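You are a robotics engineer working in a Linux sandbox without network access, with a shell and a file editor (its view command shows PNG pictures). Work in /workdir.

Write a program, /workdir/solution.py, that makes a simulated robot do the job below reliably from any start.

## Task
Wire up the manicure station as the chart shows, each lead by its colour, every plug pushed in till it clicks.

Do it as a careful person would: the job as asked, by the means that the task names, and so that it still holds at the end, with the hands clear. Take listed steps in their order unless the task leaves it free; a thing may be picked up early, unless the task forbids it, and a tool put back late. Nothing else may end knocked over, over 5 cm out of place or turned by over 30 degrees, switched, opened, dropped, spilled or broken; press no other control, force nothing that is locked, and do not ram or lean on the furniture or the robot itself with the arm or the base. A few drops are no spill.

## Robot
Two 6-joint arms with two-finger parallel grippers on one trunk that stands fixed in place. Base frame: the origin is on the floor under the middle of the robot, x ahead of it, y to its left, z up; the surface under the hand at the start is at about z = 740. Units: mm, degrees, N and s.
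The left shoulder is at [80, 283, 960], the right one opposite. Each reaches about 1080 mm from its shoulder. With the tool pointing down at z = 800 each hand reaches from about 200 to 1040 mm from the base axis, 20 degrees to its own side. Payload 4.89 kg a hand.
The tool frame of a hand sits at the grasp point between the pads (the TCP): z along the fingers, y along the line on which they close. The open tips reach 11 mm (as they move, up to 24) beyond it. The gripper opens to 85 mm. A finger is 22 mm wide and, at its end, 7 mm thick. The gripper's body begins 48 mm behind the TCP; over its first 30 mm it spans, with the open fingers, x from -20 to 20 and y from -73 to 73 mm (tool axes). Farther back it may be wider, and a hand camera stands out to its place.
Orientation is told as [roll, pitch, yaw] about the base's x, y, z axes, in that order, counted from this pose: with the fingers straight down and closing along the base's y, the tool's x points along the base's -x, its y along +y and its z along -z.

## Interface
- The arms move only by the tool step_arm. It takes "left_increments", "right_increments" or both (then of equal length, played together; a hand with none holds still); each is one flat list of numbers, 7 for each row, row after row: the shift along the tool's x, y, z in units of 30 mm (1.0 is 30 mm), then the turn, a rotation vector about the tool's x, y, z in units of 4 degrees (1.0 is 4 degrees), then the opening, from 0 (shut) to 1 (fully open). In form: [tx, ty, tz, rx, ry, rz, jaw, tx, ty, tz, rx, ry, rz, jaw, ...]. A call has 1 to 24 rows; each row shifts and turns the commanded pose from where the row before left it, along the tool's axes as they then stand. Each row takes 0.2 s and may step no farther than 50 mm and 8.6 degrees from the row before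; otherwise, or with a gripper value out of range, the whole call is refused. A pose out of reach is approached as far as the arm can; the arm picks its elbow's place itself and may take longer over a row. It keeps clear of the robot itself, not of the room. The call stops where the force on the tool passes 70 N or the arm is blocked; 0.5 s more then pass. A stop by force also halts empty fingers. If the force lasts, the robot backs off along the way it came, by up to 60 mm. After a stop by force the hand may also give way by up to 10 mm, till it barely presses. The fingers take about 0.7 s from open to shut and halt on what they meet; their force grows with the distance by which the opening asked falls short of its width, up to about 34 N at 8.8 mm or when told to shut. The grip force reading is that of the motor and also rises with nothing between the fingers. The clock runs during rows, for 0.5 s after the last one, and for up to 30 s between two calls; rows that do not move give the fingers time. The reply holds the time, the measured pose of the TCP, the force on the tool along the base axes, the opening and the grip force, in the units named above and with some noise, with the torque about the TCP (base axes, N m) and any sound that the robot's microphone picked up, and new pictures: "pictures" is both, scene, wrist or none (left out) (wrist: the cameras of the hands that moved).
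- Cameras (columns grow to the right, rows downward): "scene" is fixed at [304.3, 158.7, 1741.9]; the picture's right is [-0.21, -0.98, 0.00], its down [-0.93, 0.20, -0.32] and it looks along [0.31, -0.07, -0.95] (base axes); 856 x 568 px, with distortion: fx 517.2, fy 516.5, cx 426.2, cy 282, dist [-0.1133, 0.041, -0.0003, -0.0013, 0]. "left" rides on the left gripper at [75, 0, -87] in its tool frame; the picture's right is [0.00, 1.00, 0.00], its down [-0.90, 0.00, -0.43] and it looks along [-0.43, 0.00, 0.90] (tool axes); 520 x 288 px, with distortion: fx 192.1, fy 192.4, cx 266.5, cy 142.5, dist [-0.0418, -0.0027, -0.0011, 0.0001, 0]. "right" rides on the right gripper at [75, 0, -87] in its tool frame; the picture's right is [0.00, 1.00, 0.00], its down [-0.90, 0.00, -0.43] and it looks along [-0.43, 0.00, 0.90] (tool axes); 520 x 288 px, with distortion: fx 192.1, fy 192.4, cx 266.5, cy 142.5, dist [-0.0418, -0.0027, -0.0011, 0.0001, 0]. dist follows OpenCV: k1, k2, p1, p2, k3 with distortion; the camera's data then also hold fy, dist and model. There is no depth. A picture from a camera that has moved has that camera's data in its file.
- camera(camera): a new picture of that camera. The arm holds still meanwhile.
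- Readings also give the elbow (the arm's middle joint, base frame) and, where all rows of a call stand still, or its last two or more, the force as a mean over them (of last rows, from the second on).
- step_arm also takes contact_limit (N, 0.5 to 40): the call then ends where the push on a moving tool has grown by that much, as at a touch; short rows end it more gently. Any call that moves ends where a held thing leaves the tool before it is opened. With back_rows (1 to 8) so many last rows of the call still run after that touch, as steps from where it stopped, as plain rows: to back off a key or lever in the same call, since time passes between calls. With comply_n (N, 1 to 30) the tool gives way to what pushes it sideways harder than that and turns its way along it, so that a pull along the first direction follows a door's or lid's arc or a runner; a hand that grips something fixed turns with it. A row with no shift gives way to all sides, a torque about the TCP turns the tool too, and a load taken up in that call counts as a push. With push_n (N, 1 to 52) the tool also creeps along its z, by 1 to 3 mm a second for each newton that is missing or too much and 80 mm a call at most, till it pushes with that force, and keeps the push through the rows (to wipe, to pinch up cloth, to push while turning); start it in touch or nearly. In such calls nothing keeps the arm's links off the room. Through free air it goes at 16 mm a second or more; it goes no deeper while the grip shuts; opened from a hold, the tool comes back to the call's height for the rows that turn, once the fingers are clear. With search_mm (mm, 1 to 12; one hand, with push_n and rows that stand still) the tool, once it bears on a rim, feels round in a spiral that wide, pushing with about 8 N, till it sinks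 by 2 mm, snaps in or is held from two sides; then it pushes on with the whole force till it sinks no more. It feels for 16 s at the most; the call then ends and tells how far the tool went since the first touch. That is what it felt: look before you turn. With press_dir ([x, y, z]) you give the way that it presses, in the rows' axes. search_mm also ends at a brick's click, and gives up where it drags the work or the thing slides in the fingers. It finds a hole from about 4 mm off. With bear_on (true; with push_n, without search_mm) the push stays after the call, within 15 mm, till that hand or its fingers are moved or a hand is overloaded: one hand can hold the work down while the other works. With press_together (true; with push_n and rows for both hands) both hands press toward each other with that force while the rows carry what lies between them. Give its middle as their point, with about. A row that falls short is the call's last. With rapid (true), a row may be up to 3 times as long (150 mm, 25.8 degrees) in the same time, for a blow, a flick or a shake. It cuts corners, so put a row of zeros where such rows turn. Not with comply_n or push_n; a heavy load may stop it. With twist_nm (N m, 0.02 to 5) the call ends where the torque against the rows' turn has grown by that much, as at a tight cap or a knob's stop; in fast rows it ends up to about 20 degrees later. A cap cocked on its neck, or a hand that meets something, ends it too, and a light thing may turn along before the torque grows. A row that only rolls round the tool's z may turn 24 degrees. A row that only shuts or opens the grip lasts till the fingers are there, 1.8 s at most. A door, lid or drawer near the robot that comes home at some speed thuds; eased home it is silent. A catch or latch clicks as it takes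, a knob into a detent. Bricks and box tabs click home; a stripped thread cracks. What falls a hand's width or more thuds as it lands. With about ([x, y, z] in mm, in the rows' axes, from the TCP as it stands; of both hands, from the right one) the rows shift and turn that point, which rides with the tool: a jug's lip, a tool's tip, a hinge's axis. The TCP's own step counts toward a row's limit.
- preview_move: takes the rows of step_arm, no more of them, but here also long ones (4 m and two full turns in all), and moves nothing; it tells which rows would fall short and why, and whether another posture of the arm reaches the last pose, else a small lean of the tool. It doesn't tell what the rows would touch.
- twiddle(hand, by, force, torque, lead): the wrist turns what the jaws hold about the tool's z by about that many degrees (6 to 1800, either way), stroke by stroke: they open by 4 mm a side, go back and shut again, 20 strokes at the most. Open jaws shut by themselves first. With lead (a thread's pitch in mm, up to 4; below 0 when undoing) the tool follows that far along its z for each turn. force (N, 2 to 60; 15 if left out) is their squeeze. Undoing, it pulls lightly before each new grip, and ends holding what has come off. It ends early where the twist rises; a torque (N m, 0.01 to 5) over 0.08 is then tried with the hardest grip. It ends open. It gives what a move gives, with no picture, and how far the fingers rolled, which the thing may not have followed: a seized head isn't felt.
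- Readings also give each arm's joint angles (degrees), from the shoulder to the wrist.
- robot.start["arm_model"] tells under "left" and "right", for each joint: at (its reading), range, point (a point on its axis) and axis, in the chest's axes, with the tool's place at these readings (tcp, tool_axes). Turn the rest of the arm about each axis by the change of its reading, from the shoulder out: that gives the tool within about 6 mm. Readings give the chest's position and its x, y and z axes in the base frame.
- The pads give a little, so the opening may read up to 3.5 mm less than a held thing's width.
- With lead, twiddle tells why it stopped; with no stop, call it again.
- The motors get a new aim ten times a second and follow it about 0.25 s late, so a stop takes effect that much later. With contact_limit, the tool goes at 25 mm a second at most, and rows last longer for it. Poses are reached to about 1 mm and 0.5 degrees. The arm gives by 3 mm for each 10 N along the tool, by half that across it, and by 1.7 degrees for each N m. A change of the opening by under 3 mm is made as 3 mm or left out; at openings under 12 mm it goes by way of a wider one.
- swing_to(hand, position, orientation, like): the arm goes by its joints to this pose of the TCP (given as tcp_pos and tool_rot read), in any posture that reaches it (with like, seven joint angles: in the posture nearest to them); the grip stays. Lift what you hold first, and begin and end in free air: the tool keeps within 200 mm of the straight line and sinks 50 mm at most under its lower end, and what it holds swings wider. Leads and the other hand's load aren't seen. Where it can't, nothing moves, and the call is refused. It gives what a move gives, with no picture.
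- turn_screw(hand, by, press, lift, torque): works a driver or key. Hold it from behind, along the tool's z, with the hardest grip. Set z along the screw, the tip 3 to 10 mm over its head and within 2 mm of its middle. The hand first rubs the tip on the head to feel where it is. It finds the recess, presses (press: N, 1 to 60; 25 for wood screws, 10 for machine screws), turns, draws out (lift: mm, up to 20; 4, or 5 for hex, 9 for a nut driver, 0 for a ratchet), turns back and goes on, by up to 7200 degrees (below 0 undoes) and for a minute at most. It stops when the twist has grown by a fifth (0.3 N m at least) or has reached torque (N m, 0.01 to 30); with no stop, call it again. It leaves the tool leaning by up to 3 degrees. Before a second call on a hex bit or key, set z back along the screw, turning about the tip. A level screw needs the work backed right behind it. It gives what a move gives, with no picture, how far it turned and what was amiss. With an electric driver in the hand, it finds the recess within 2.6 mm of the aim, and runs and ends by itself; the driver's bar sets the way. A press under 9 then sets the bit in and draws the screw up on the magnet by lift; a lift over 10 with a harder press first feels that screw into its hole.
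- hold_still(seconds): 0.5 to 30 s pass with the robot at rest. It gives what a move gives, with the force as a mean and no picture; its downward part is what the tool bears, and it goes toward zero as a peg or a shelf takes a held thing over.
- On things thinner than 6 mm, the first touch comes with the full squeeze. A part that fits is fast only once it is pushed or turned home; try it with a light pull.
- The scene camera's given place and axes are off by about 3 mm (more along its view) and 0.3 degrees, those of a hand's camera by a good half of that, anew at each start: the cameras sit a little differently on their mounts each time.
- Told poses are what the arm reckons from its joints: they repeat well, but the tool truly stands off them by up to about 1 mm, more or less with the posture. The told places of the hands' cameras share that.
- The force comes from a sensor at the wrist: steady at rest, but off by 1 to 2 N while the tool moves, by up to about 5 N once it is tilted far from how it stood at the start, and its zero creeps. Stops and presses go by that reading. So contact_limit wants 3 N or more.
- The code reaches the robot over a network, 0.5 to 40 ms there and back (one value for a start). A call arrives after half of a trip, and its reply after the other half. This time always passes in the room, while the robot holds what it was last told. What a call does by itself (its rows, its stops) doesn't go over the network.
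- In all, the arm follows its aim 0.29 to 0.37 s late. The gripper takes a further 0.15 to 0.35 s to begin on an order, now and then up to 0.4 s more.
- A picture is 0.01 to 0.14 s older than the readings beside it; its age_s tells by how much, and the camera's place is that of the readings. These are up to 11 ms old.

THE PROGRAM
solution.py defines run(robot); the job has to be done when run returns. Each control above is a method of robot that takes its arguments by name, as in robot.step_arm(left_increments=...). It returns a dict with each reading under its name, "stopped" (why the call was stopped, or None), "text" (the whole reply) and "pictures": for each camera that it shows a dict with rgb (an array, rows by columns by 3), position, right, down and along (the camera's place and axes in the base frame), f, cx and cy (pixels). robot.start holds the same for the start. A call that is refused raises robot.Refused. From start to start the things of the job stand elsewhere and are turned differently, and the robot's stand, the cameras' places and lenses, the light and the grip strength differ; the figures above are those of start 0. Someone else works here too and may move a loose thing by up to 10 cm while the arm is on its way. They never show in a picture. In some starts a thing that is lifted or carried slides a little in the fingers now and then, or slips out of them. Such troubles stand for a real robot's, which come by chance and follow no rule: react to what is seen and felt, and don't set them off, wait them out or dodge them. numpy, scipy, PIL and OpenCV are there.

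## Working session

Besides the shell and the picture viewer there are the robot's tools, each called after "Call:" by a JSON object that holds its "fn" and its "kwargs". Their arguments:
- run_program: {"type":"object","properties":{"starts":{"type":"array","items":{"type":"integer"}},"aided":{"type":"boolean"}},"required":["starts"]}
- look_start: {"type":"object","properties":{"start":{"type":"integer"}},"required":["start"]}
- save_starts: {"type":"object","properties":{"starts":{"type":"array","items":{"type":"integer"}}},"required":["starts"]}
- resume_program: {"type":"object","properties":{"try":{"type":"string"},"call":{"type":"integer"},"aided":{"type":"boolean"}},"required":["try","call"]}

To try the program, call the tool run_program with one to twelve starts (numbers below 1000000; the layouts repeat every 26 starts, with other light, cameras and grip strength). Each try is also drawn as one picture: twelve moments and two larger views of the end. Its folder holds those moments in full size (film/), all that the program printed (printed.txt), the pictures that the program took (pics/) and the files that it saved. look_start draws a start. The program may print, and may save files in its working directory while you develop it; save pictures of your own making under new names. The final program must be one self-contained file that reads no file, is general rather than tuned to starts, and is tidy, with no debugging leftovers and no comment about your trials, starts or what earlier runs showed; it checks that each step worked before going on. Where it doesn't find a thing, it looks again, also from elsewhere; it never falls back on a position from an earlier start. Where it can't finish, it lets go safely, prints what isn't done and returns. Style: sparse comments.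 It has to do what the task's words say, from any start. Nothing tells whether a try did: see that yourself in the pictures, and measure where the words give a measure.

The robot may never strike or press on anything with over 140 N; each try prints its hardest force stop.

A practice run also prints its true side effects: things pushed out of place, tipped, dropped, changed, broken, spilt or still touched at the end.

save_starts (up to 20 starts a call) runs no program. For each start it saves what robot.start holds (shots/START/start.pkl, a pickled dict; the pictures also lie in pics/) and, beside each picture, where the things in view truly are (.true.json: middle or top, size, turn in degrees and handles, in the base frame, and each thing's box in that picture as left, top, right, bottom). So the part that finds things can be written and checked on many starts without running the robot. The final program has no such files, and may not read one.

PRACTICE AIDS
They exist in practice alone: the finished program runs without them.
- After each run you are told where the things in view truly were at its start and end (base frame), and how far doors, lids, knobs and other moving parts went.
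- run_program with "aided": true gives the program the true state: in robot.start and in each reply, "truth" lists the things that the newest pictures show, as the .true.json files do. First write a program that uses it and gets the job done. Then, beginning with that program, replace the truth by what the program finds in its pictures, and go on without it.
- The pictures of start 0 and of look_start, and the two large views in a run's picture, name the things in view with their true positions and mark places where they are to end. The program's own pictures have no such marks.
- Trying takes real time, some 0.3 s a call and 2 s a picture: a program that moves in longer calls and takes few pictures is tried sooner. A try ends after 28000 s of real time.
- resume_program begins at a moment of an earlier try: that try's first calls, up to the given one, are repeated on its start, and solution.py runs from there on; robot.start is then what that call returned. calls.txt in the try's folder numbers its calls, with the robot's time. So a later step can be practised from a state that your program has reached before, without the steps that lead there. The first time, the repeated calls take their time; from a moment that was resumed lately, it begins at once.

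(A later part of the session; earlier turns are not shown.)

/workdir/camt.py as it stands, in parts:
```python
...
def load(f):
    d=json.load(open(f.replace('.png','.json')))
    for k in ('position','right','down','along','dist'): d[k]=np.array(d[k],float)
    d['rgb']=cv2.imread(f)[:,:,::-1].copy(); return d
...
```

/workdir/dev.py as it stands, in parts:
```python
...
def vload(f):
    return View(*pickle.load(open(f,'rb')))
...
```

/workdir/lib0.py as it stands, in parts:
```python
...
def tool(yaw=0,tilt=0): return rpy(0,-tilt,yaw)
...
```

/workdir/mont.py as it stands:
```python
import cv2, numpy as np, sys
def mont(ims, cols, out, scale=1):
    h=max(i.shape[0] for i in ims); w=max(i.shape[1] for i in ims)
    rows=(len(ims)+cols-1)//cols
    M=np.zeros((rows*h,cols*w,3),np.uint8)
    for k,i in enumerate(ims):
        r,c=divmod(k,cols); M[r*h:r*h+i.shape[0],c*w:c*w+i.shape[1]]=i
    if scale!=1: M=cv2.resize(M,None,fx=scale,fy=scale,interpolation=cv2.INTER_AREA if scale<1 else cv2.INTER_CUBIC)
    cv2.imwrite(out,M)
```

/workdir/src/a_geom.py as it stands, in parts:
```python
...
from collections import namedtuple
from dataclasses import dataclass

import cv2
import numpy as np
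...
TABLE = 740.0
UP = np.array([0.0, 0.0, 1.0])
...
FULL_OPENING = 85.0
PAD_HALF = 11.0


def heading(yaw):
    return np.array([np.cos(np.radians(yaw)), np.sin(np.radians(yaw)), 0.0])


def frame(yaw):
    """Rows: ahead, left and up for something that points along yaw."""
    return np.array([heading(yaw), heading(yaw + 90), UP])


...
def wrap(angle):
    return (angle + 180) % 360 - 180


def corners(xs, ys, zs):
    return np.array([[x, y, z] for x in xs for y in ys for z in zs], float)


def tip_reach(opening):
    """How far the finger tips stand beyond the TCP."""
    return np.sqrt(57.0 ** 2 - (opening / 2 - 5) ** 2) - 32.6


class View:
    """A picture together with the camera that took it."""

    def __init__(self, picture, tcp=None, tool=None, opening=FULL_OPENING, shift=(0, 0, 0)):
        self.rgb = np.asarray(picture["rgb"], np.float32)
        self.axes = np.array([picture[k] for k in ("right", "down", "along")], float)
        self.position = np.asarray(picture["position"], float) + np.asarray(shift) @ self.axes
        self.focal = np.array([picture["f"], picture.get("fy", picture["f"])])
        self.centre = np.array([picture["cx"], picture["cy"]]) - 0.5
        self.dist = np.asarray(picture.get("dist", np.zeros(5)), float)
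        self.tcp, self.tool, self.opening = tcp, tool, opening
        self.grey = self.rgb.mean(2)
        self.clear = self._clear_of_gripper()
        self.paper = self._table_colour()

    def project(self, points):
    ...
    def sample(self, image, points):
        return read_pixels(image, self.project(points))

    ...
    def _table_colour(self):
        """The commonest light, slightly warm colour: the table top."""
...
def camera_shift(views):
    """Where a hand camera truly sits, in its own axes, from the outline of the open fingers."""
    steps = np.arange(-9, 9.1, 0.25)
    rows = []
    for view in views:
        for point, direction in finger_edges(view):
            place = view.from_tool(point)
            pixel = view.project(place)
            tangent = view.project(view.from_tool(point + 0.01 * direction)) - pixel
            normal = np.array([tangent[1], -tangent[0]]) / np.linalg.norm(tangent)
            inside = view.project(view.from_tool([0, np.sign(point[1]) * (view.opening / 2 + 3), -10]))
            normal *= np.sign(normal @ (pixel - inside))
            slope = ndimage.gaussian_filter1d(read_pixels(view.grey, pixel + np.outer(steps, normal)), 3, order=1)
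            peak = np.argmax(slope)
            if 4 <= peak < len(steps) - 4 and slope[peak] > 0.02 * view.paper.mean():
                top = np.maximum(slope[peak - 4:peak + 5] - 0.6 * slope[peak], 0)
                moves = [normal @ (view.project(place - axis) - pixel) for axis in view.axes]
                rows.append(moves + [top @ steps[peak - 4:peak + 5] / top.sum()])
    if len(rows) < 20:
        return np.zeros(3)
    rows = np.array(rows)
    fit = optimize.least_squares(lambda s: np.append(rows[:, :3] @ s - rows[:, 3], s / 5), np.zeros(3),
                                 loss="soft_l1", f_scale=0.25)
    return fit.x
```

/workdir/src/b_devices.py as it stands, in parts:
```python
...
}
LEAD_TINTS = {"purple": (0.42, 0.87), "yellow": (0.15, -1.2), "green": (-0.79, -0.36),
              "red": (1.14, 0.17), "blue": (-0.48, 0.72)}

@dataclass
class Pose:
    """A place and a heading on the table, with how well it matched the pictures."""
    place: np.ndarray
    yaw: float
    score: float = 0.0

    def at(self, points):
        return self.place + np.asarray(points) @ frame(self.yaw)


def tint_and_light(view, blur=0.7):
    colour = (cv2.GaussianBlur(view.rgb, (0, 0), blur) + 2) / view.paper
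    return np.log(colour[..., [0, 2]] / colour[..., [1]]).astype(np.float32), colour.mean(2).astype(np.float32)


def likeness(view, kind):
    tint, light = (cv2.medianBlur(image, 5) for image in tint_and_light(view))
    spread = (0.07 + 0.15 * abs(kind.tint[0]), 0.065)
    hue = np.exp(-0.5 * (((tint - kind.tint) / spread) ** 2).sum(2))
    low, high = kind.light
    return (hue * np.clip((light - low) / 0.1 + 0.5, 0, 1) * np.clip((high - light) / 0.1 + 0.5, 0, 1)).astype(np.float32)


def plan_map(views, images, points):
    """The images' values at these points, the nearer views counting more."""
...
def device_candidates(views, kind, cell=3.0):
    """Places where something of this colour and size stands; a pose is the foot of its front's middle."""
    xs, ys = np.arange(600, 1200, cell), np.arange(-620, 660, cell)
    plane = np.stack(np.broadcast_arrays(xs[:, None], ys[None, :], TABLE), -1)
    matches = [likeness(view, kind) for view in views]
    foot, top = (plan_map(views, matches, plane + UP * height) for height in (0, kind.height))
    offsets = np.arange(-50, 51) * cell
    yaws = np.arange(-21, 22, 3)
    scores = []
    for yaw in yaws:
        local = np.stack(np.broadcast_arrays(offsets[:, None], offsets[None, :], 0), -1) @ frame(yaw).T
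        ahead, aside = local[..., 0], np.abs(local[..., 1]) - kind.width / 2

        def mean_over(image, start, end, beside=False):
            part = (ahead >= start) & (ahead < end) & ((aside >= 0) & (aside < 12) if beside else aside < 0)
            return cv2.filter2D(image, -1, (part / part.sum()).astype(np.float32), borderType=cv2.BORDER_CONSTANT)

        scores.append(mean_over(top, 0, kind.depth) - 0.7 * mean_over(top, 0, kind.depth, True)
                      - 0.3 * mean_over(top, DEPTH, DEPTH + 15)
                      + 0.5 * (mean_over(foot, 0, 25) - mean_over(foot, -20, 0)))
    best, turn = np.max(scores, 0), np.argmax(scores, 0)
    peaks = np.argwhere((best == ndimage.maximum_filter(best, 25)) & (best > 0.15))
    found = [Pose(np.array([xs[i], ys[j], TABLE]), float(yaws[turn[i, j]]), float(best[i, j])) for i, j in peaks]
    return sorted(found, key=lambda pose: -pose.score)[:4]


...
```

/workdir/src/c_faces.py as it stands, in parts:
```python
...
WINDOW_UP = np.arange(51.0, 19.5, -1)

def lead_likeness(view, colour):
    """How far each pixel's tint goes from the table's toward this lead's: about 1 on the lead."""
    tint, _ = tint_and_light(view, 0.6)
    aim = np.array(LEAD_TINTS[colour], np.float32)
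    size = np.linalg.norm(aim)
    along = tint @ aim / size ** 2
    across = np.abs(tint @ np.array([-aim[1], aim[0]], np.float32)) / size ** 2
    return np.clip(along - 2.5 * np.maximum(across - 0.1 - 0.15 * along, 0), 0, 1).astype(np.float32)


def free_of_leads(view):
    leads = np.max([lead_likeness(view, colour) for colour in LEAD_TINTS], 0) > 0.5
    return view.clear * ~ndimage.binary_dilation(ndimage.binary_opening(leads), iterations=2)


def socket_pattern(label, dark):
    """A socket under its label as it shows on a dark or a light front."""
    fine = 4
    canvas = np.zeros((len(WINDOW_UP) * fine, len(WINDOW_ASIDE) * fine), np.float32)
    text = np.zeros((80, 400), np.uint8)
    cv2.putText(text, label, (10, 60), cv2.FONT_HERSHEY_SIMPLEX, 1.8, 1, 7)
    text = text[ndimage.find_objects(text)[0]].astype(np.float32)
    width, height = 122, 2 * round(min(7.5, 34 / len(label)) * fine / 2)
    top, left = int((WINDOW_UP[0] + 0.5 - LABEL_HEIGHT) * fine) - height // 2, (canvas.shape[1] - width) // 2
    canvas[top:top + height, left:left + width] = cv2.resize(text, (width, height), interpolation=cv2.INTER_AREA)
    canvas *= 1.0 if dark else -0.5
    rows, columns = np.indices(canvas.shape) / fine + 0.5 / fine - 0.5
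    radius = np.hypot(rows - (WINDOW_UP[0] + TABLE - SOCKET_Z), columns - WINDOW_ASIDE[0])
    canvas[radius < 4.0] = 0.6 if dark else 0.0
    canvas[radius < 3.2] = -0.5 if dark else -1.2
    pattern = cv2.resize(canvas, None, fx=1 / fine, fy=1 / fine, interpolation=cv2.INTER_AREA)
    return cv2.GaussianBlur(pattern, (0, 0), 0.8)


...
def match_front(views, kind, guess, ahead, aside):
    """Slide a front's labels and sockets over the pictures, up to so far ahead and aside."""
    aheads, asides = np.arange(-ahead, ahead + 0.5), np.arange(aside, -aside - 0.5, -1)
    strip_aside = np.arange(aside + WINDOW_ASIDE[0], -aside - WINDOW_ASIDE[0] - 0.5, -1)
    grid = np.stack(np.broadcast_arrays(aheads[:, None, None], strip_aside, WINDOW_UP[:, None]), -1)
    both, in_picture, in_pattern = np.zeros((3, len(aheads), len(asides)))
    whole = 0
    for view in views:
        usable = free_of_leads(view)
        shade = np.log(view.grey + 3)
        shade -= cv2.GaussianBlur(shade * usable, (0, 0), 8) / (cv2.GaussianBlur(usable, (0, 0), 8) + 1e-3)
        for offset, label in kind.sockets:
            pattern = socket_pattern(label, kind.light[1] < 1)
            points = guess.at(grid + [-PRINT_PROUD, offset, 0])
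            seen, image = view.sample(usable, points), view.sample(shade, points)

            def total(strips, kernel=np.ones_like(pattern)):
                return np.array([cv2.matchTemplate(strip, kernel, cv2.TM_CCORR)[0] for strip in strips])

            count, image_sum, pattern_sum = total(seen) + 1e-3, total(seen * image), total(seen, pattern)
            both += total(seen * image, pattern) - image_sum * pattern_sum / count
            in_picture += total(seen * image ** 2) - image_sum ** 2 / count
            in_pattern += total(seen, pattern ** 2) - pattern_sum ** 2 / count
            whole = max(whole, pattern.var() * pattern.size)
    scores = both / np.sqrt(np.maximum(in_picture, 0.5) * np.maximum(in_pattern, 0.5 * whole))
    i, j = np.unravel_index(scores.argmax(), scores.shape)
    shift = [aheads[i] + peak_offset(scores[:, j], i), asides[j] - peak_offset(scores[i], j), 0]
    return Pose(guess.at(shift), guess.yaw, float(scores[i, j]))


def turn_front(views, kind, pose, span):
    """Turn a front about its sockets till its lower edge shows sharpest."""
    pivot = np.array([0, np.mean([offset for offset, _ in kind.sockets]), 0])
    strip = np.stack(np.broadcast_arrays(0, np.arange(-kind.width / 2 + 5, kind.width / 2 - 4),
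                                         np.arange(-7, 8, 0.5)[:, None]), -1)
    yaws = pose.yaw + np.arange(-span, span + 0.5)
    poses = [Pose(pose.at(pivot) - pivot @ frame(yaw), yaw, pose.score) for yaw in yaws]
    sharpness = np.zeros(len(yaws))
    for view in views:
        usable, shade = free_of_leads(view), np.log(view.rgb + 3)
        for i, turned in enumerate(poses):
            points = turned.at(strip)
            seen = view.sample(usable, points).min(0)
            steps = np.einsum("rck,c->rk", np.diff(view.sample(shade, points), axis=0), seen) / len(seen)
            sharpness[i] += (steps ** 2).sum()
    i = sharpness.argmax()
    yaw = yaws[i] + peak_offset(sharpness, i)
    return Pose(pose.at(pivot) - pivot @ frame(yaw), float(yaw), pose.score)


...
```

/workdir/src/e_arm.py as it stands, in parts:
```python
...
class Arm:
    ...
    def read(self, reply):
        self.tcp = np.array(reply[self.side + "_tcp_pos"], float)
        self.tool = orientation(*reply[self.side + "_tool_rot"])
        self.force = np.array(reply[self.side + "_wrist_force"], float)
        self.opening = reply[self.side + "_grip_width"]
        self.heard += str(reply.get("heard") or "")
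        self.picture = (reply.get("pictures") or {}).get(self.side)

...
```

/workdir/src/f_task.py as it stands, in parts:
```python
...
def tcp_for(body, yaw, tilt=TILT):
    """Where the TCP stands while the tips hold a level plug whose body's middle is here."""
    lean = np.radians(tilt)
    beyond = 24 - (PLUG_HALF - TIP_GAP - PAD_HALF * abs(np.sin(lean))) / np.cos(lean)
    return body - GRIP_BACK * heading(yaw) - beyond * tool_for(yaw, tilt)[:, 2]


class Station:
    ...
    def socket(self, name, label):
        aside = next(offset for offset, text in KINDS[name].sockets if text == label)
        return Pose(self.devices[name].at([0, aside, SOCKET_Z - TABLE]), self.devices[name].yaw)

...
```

View /workdir/v/a.png

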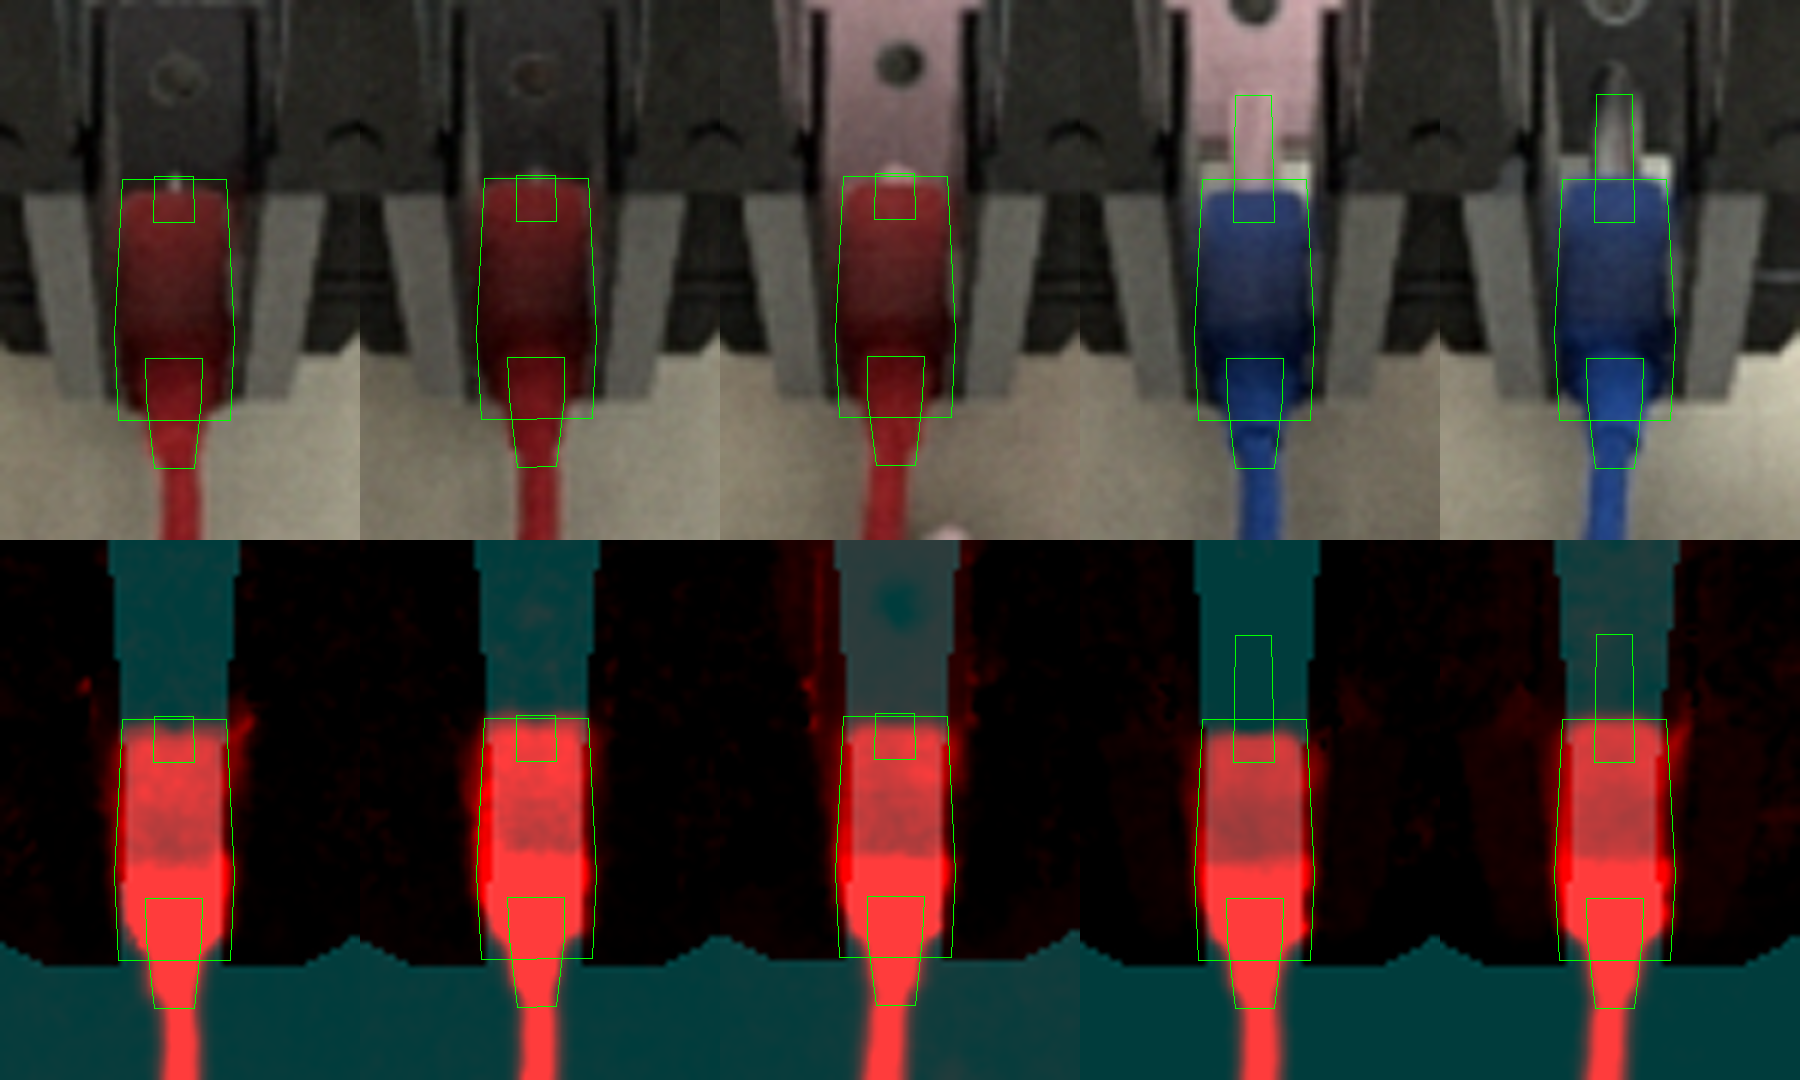

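```bash
cd /workdir && python - <<'E'
s=open('src/a_geom.py').read()
s=s.replace("from dataclasses import dataclass\n","from dataclasses import dataclass\nfrom functools import cached_property\n")
s=s.replace('''PAD_HALF = 11.0
''','''PAD_HALF = 11.0

# log(red/green) and log(blue/green) of each lead, against the table's colour
LEAD_TINTS = {"purple": (0.42, 0.87), "yellow": (0.15, -1.2), "green": (-0.79, -0.36),
              "red": (1.14, 0.17), "blue": (-0.48, 0.72)}
''',1)
s=s.replace('''def tip_reach(opening):''','''def lattice(xs, ys, zs):
    return np.stack(np.meshgrid(xs, ys, zs, indexing="ij"), -1).astype(float)


def tip_reach(opening):''')
s=s.replace('''def corners(xs, ys, zs):
    return np.array([[x, y, z] for x in xs for y in ys for z in zs], float)


def lattice(xs, ys, zs):
    return np.stack(np.meshgrid(xs, ys, zs, indexing="ij"), -1).astype(float)
''','''def lattice(xs, ys, zs):
    return np.stack(np.meshgrid(xs, ys, zs, indexing="ij"), -1).astype(float)


def corners(xs, ys, zs):
    return lattice(xs, ys, zs).reshape(-1, 3)
''')
s=s.replace('''class View:''','''@dataclass
class Pose:
    """A place and a heading, with how well they matched the pictures."""
    place: np.ndarray
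    yaw: float
    score: float = 0.0

    def at(self, points):
        return self.place + np.asarray(points) @ frame(self.yaw)

    def local(self, points):
        return (np.asarray(points) - self.place) @ frame(self.yaw).T


class View:''')
s=s.replace('''        self.paper = self._table_colour()
''','''        colour = (cv2.GaussianBlur(self.rgb, (0, 0), 0.65) + 2) / self._table_colour()
        self.tint = np.log(colour[..., [0, 2]] / colour[..., [1]]).astype(np.float32)
        self.light = colour.mean(2).astype(np.float32)

    @cached_property
    def leads(self):
        """For each colour, how far each pixel's tint goes from the table's toward it: about 1 on that lead."""
        images = {}
        for colour, (red, blue) in LEAD_TINTS.items():
            size = red ** 2 + blue ** 2
            along, across = self.tint @ [red, blue] / size, np.abs(self.tint @ [-blue, red]) / size
            images[colour] = np.clip(along - 2.5 * np.maximum(across - 0.1 - 0.15 * along, 0), 0, 1).astype(np.float32)
        return images

    def other_leads(self, colour):
        return np.max([image for other, image in self.leads.items() if other != colour], 0)

    @cached_property
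    def uncovered(self):
        leads = ndimage.binary_opening(self.other_leads(None) > 0.5)
        return self.clear * ~ndimage.binary_dilation(leads, iterations=2)
''')
s=s.replace("slope[peak] > 0.02 * view.paper.mean()","slope[peak] > 0.02 * np.percentile(view.grey[::8, ::8], 70)")
open('src/a_geom.py','w').write(s)

s=open('src/b_devices.py').read()
a=s.index('LEAD_TINTS = '); b=s.index('def likeness')
s=s[:a].rstrip('\n')+'\n\n\n'+s[b:]
s=s.replace("for image in tint_and_light(view))","for image in (view.tint, view.light))")
s=s.replace("plane = np.stack(np.broadcast_arrays(xs[:, None], ys[None, :], TABLE), -1)","plane = lattice(xs, ys, TABLE)[:, :, 0]")
s=s.replace("local = np.stack(np.broadcast_arrays(offsets[:, None], offsets[None, :], 0), -1) @ frame(yaw).T","local = lattice(offsets, offsets, 0)[:, :, 0] @ frame(yaw).T")
open('src/b_devices.py','w').write(s)

s=open('src/c_faces.py').read()
a=s.index('def lead_likeness'); b=s.index('def socket_pattern')
s=s[:a]+s[b:]
s=s.replace('free_of_leads(view)','view.uncovered')
s=s.replace("grid = np.stack(np.broadcast_arrays(aheads[:, None, None], strip_aside, WINDOW_UP[:, None]), -1)","grid = lattice(aheads, strip_aside, WINDOW_UP).swapaxes(1, 2)")
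s=s.replace('''    strip = np.stack(np.broadcast_arrays(0, np.arange(-kind.width / 2 + 5, kind.width / 2 - 4),
                                         np.arange(-7, 8, 0.5)[:, None]), -1)
''','''    strip = lattice(0, np.arange(-kind.width / 2 + 5, kind.width / 2 - 4), np.arange(-7, 8, 0.5))[0].swapaxes(0, 1)
''')
open('src/c_faces.py','w').write(s)
E
cat > src/d_plugs.py <<'E'
PLUG_HALF = 6.5
BODY_HALF = 14.0
PLUG_Z = TABLE + PLUG_HALF
CABLE_Z = TABLE + 2.0
PINS = {"purple": 10.0, "yellow": 10.0, "green": 10.0, "red": 10.0, "blue": 30.0}
BODY = np.vstack([corners((-x, x), (-y, y), (-z, z)) for x, y, z in ((14, 4.8, 4.8), (12.3, 6.5, 4.8), (12.3, 4.8, 6.5))])
SLEEVE = np.vstack([corners((-BODY_HALF,), (-3, 3), (-3, 3)), corners((-BODY_HALF - 11,), (-2, 2), (-2, 2))])


def distance_outside(pixels, outline):
    """Signed distance from each pixel to the convex hull of the outline's points."""
    hull = outline[cv2.convexHull(outline.astype(np.float32), returnPoints=False)[:, 0]]
    edges = np.roll(hull, -1, 0) - hull
    normals = np.stack([edges[:, 1], -edges[:, 0]], 1) / (np.linalg.norm(edges, axis=1, keepdims=True) + 1e-9)
    return (pixels @ normals.T - (hull * normals).sum(1)).max(-1)


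class Silhouette:
    """One lead's colour in one picture, round a place where its plug may be."""

    def __init__(self, view, colour, place, radius=36):
        self.view = view
        own = view.leads[colour]
        pixels = np.indices(own.shape)[::-1].transpose(1, 2, 0).astype(float)
        ring = place + np.array([heading(yaw) * radius + UP * z for yaw in range(0, 360, 30) for z in (-7, 7)])
        near = (distance_outside(pixels, view.project(ring)) < 0) & (view.clear > 0)
        near &= ~ndimage.binary_dilation(view.other_leads(colour) > np.maximum(own, 0.4))
        level = np.percentile(own[near], 93) if near.any() else 1.0
        self.pixels = pixels[near]
        self.values = np.clip((own[near] / max(level, 0.5) - 0.15) / 0.7, 0, 1)
        self.area = self.values.sum()

    def misfit(self, to_world):
        outside = np.minimum(*(distance_outside(self.pixels, self.view.project(to_world(part)))
                               for part in (BODY, SLEEVE)))
        return np.clip(0.5 - outside / 3, 0, 1) - self.values


def minimise(misfit, start):
    """Least squares in millimetres and degrees, with slopes taken over a fifth of one."""
    def slopes(values):
        return np.stack([misfit(values + step) - misfit(values - step) for step in 0.1 * np.eye(len(start))], 1) / 0.2

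    return optimize.least_squares(misfit, np.array(start, float), slopes, max_nfev=20, xtol=1e-5, ftol=1e-4)


def fit_plug(views, colour, place):
    """Fit a plug lying on the table; its pose is the middle of its body and the way its pin points."""
    shapes = sorted((Silhouette(view, colour, place) for view in views), key=lambda shape: -shape.area)
    shapes = [shape for shape in shapes[:2] if shape.area > 15]
    if not shapes:
        return None

    def misfit(guess):
        pose = Pose(np.array([guess[0], guess[1], PLUG_Z]), guess[2])
        return np.concatenate([shape.misfit(pose.at) for shape in shapes])

    axis = min(range(0, 180, 15), key=lambda yaw: (misfit([*place[:2], yaw]) ** 2).sum())
    area = sum(shape.area for shape in shapes)
    fits = [minimise(misfit, [*place[:2], axis + turn]) for turn in (0, 180)]
    poses = [Pose(np.array([*fit.x[:2], PLUG_Z]), wrap(fit.x[2]), 1 - 2 * fit.cost / area) for fit in fits]
    view = shapes[0].view
    tail = lattice(np.arange(-36, -21, 2), np.arange(-5, 6), -2)[:, :, 0]
    return max(poses, key=lambda pose: pose.score + 0.1 * view.sample(view.leads[colour], pose.at(tail)).max(1).mean())


def find_plugs(views, colour, xs, ys):
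    """The plugs of a colour that lie on the table between these bounds, best first."""
    plane = lattice(np.arange(*xs, 2.0), np.arange(*ys, 2.0), PLUG_Z)[:, :, 0]
    mass = cv2.GaussianBlur(plan_map(views, [view.leads[colour] for view in views], plane), (0, 0), 2.5)
    peaks = np.argwhere((mass == ndimage.maximum_filter(mass, 9)) & (mass > 0.38))
    peaks = sorted(peaks, key=lambda peak: -mass[tuple(peak)])[:6]
    poses = [pose for pose in (fit_plug(views, colour, plane[tuple(peak)]) for peak in peaks) if pose]
    found = []
    for pose in sorted(poses, key=lambda pose: -pose.score):
        if pose.score > 0.35 and all(np.linalg.norm(pose.place - other.place) > 12 for other in found):
            found.append(pose)
    return found


def pitched(points, angle):
    return np.asarray(points) @ Rotation.from_euler("y", -angle, degrees=True).as_matrix().T


def fit_held_plug(view, colour, meant):
    """How far ahead of and above its meant pose a held plug sits, how far its pin tips up, and the match."""
    shape = Silhouette(view, colour, meant.place, 28)
    if shape.area < 100:
        return np.zeros(3), 0.0

    def misfit(guess):
        ahead, up, pitch, aside = guess
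        outline = shape.misfit(lambda part: meant.at(pitched(part, pitch) + [ahead, aside, up]))
        return np.append(outline, guess * [0.25, 0.5, 0.12, 0.5])

    fit = minimise(misfit, np.zeros(4))
    return fit.x[:3], 1 - 2 * fit.cost / shape.area


def fit_seated_plug(view, colour, socket):
    """The gap between a socket and the body of the plug in it, and the match."""
    shape = Silhouette(view, colour, socket.at([-BODY_HALF - 3, 0, 0]), 25)
    if shape.area < 15:
        return 0.0, 0.0
    fit = minimise(lambda guess: np.append(shape.misfit(lambda part: socket.at(part - [BODY_HALF + guess[0], guess[1], 0])),
                                           guess * 0.2), np.zeros(2))
    return fit.x[0], (1 - 2 * fit.cost / shape.area) * (abs(fit.x[1]) < 6)


def trace_cable(view, colour, plug):
    """Poses along the cable behind a plug, each heading toward the plug."""
    place, yaw = plug.at([-BODY_HALF - 10, 0, -2]), plug.yaw
    turns = np.arange(-24, 25, 3)
    trace = []
    for _ in range(18):
        lines = np.array([place - np.outer(np.arange(2, 16, 2), heading(yaw + turn)) for turn in turns])
        seen = view.sample(view.leads[colour] * view.clear, lines).mean(1)
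        best = np.argmax(seen - 0.003 * np.abs(turns))
        yaw += turns[best]
        place = place - 6 * heading(yaw)
        place[2] = max(place[2] - 0.5, CABLE_Z)
        trace.append(Pose(place, wrap(yaw), float(seen[best])))
    return trace
E
cat > t3.py <<'E'
from dev import *
import time
for f,c in [('009_start0/v048_right','red'),('009_start0/v079_right','red'),('009_start0/v123_right','red'),('009_start0/v155_right','blue'),('009_start0/v191_right','blue')]:
    v=vload(f'runs/{f}.pkl'); T=pickle.load(open('runs/'+f.replace('/v','/t')[:-6]+'.pkl','rb'))
    t=min([t for t in T if t['name']==c+' plug'],key=lambda t:np.linalg.norm(t['centre']-v.tcp))
    yaw=np.degrees(np.arctan2(-v.tool[1,0],-v.tool[0,0]))
    body=v.tcp-tcp_for(np.zeros(3),yaw); pose=Pose(body,yaw)
    print(frame(yaw)@(t['centre']-heading(yaw)*(PINS[c]-10)/2-body),t['tilt'],fit_held_plug(v,c,pose))
for f,c,s in [('009_start0/v110_right','red',(750.5,27)),('009_start0/v141_right','red',(751,-170)),('009_start0/v178_right','blue',(751,-226)),('009_start0/v215_right','blue',(750.5,-337)),('009_start0/v217_right','blue',(750.5,-337)),('009_start0/v217_right','red',(750.5,27)),('009_start0/v217_left','red',(750.5,27))]:
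    v=vload(f'runs/{f}.pkl'); print(f,fit_seated_plug(v,c,Pose(np.array([*s,770]),0)))
for n in (37,143,217):
    vs=[vload(f'runs/009_start0/v{n:03d}_{h}.pkl') for h in ('left','right')]; T=pickle.load(open(f'runs/009_start0/t{n:03d}.pkl','rb'))
    t0=time.time()
    for c in LEAD_TINTS:
        print(c,find_plugs(vs,c,(400,770),(-650,650)),[((t['centre']-heading(t['yaw']+90)*(PINS[c]-10)/2).round(),t['yaw']+90) for t in T if t['name']==c+' plug'])
    print(time.time()-t0)
E
python t3.py
```

```text
[ 1.9 -0.3 -1. ] 90 (array([ 0.6, -2.2, 11.4]), np.float64(0.9396628653105417))
[ 2.4 -0.4  1.1] 90 (array([ 1.1, -1.1, 11.3]), np.float64(0.9424088680305968))
[ 2.3 -0.2 -0.1] 90 (array([ 0.1, -1.3, 10.9]), np.float64(0.9341417243639429))
[ 2.4 -0.3 -0.4] 90 (array([ 0.6, -2.6,  7.6]), np.float64(0.9107738242696108))
[ 3.5 -0.3  0.8] 93 (array([ 0.5, -1. , 11.8]), np.float64(0.9309255053788847))
009_start0/v110_right (np.float64(2.034221631589206), np.float64(0.9530570064943202))
009_start0/v141_right (np.float64(1.327820356804832), np.float64(0.954839497520362))
009_start0/v178_right (np.float64(2.4808604761327984), np.float64(0.9349869140179403))
009_start0/v215_right (np.float64(2.036970028781722), np.float64(0.9421035501116962))
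009_start0/v217_right (np.float64(1.1677051273248964), np.float64(0.9515285648400963))
009_start0/v217_right (np.float64(2.3512904007542343), np.float64(0.9718611826074058))
009_start0/v217_left (np.float64(0.489647908728651), np.float64(0.9625802164449214))
purple [<620.1,137.5 20.2 s0.90>, <592.9,212.6 20.4 s0.88>] [(array([593., 213., 746.]), 20.0), (array([620., 138., 746.]), 20.0)]
yellow [<581.7,283.5 12.6 s0.94>, <564.9,361.4 13.3 s0.93>] [(array([565., 361., 746.]), 12.0), (array([582., 283., 746.]), 12.0)]
green [<579.2,37.5 -5.6 s0.91>, <574.8,-42.2 -7.2 s0.87>] [(array([579.,  38., 747.]), -6.0), (array([575., -42., 746.]), -6.0)]
red [<667.7,-35.4 -6.0 s0.92>, <675.4,43.8 -5.2 s0.91>] [(array([676.,  44., 746.]), -6.0), (array([668., -35., 746.]), -5.0)]
blue [<641.0,-168.5 -9.8 s0.90>, <628.0,-247.6 -10.0 s0.89>] [(array([ 641., -169.,  746.]), -9.0), (array([ 629., -248.,  746.]), -9.0)]
1.4823181629180908
purple [<620.3,137.6 20.2 s0.90>, <592.9,212.6 20.5 s0.89>] [(array([593., 213., 746.]), 20.0), (array([620., 138., 746.]), 20.0)]
yellow [<582.0,283.4 12.5 s0.94>, <564.8,361.4 13.6 s0.94>] [(array([565., 361., 746.]), 12.0), (array([582., 283., 746.]), 12.0)]
green [<606.1,-83.7 -5.2 s0.55>, <604.1,-58.4 -40.1 s0.54>] [(array([604., -57., 747.]), -36.0), (array([605., -85., 746.]), -7.0)]
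red [<763.0,8.4 3.0 s0.63>, <768.4,42.8 -12.8 s0.38>] [(array([735.,  27., 770.]), -1.0), (array([ 737., -170.,  770.]), 0.0)]
blue [<628.2,-247.8 -9.5 s0.91>, <640.9,-168.7 -10.3 s0.89>] [(array([ 641., -169.,  746.]), -9.0), (array([ 629., -248.,  746.]), -9.0)]
1.4462933540344238
purple [<620.2,137.4 20.2 s0.90>, <592.7,212.4 20.6 s0.88>] [(array([593., 213., 746.]), 20.0), (array([620., 138., 746.]), 20.0)]
yellow [<582.0,283.3 12.8 s0.95>, <565.0,361.3 13.5 s0.94>] [(array([565., 361., 746.]), 12.0), (array([582., 283., 746.]), 12.0)]
green [<608.5,-61.3 -36.5 s0.54>, <608.0,-86.6 -4.0 s0.53>] [(array([608., -60., 747.]), -33.0), (array([608., -87., 746.]), -6.0)]
red [<763.4,8.0 1.4 s0.59>, <768.2,42.3 -13.3 s0.39>] [(array([735.,  27., 770.]), -1.0), (array([ 737., -170.,  770.]), -1.0)]
blue [<756.8,-365.3 -55.3 s0.38>] [(array([ 737., -226.,  770.]), 0.0), (array([ 736., -337.,  770.]), 0.0)]
1.6586968898773193
```

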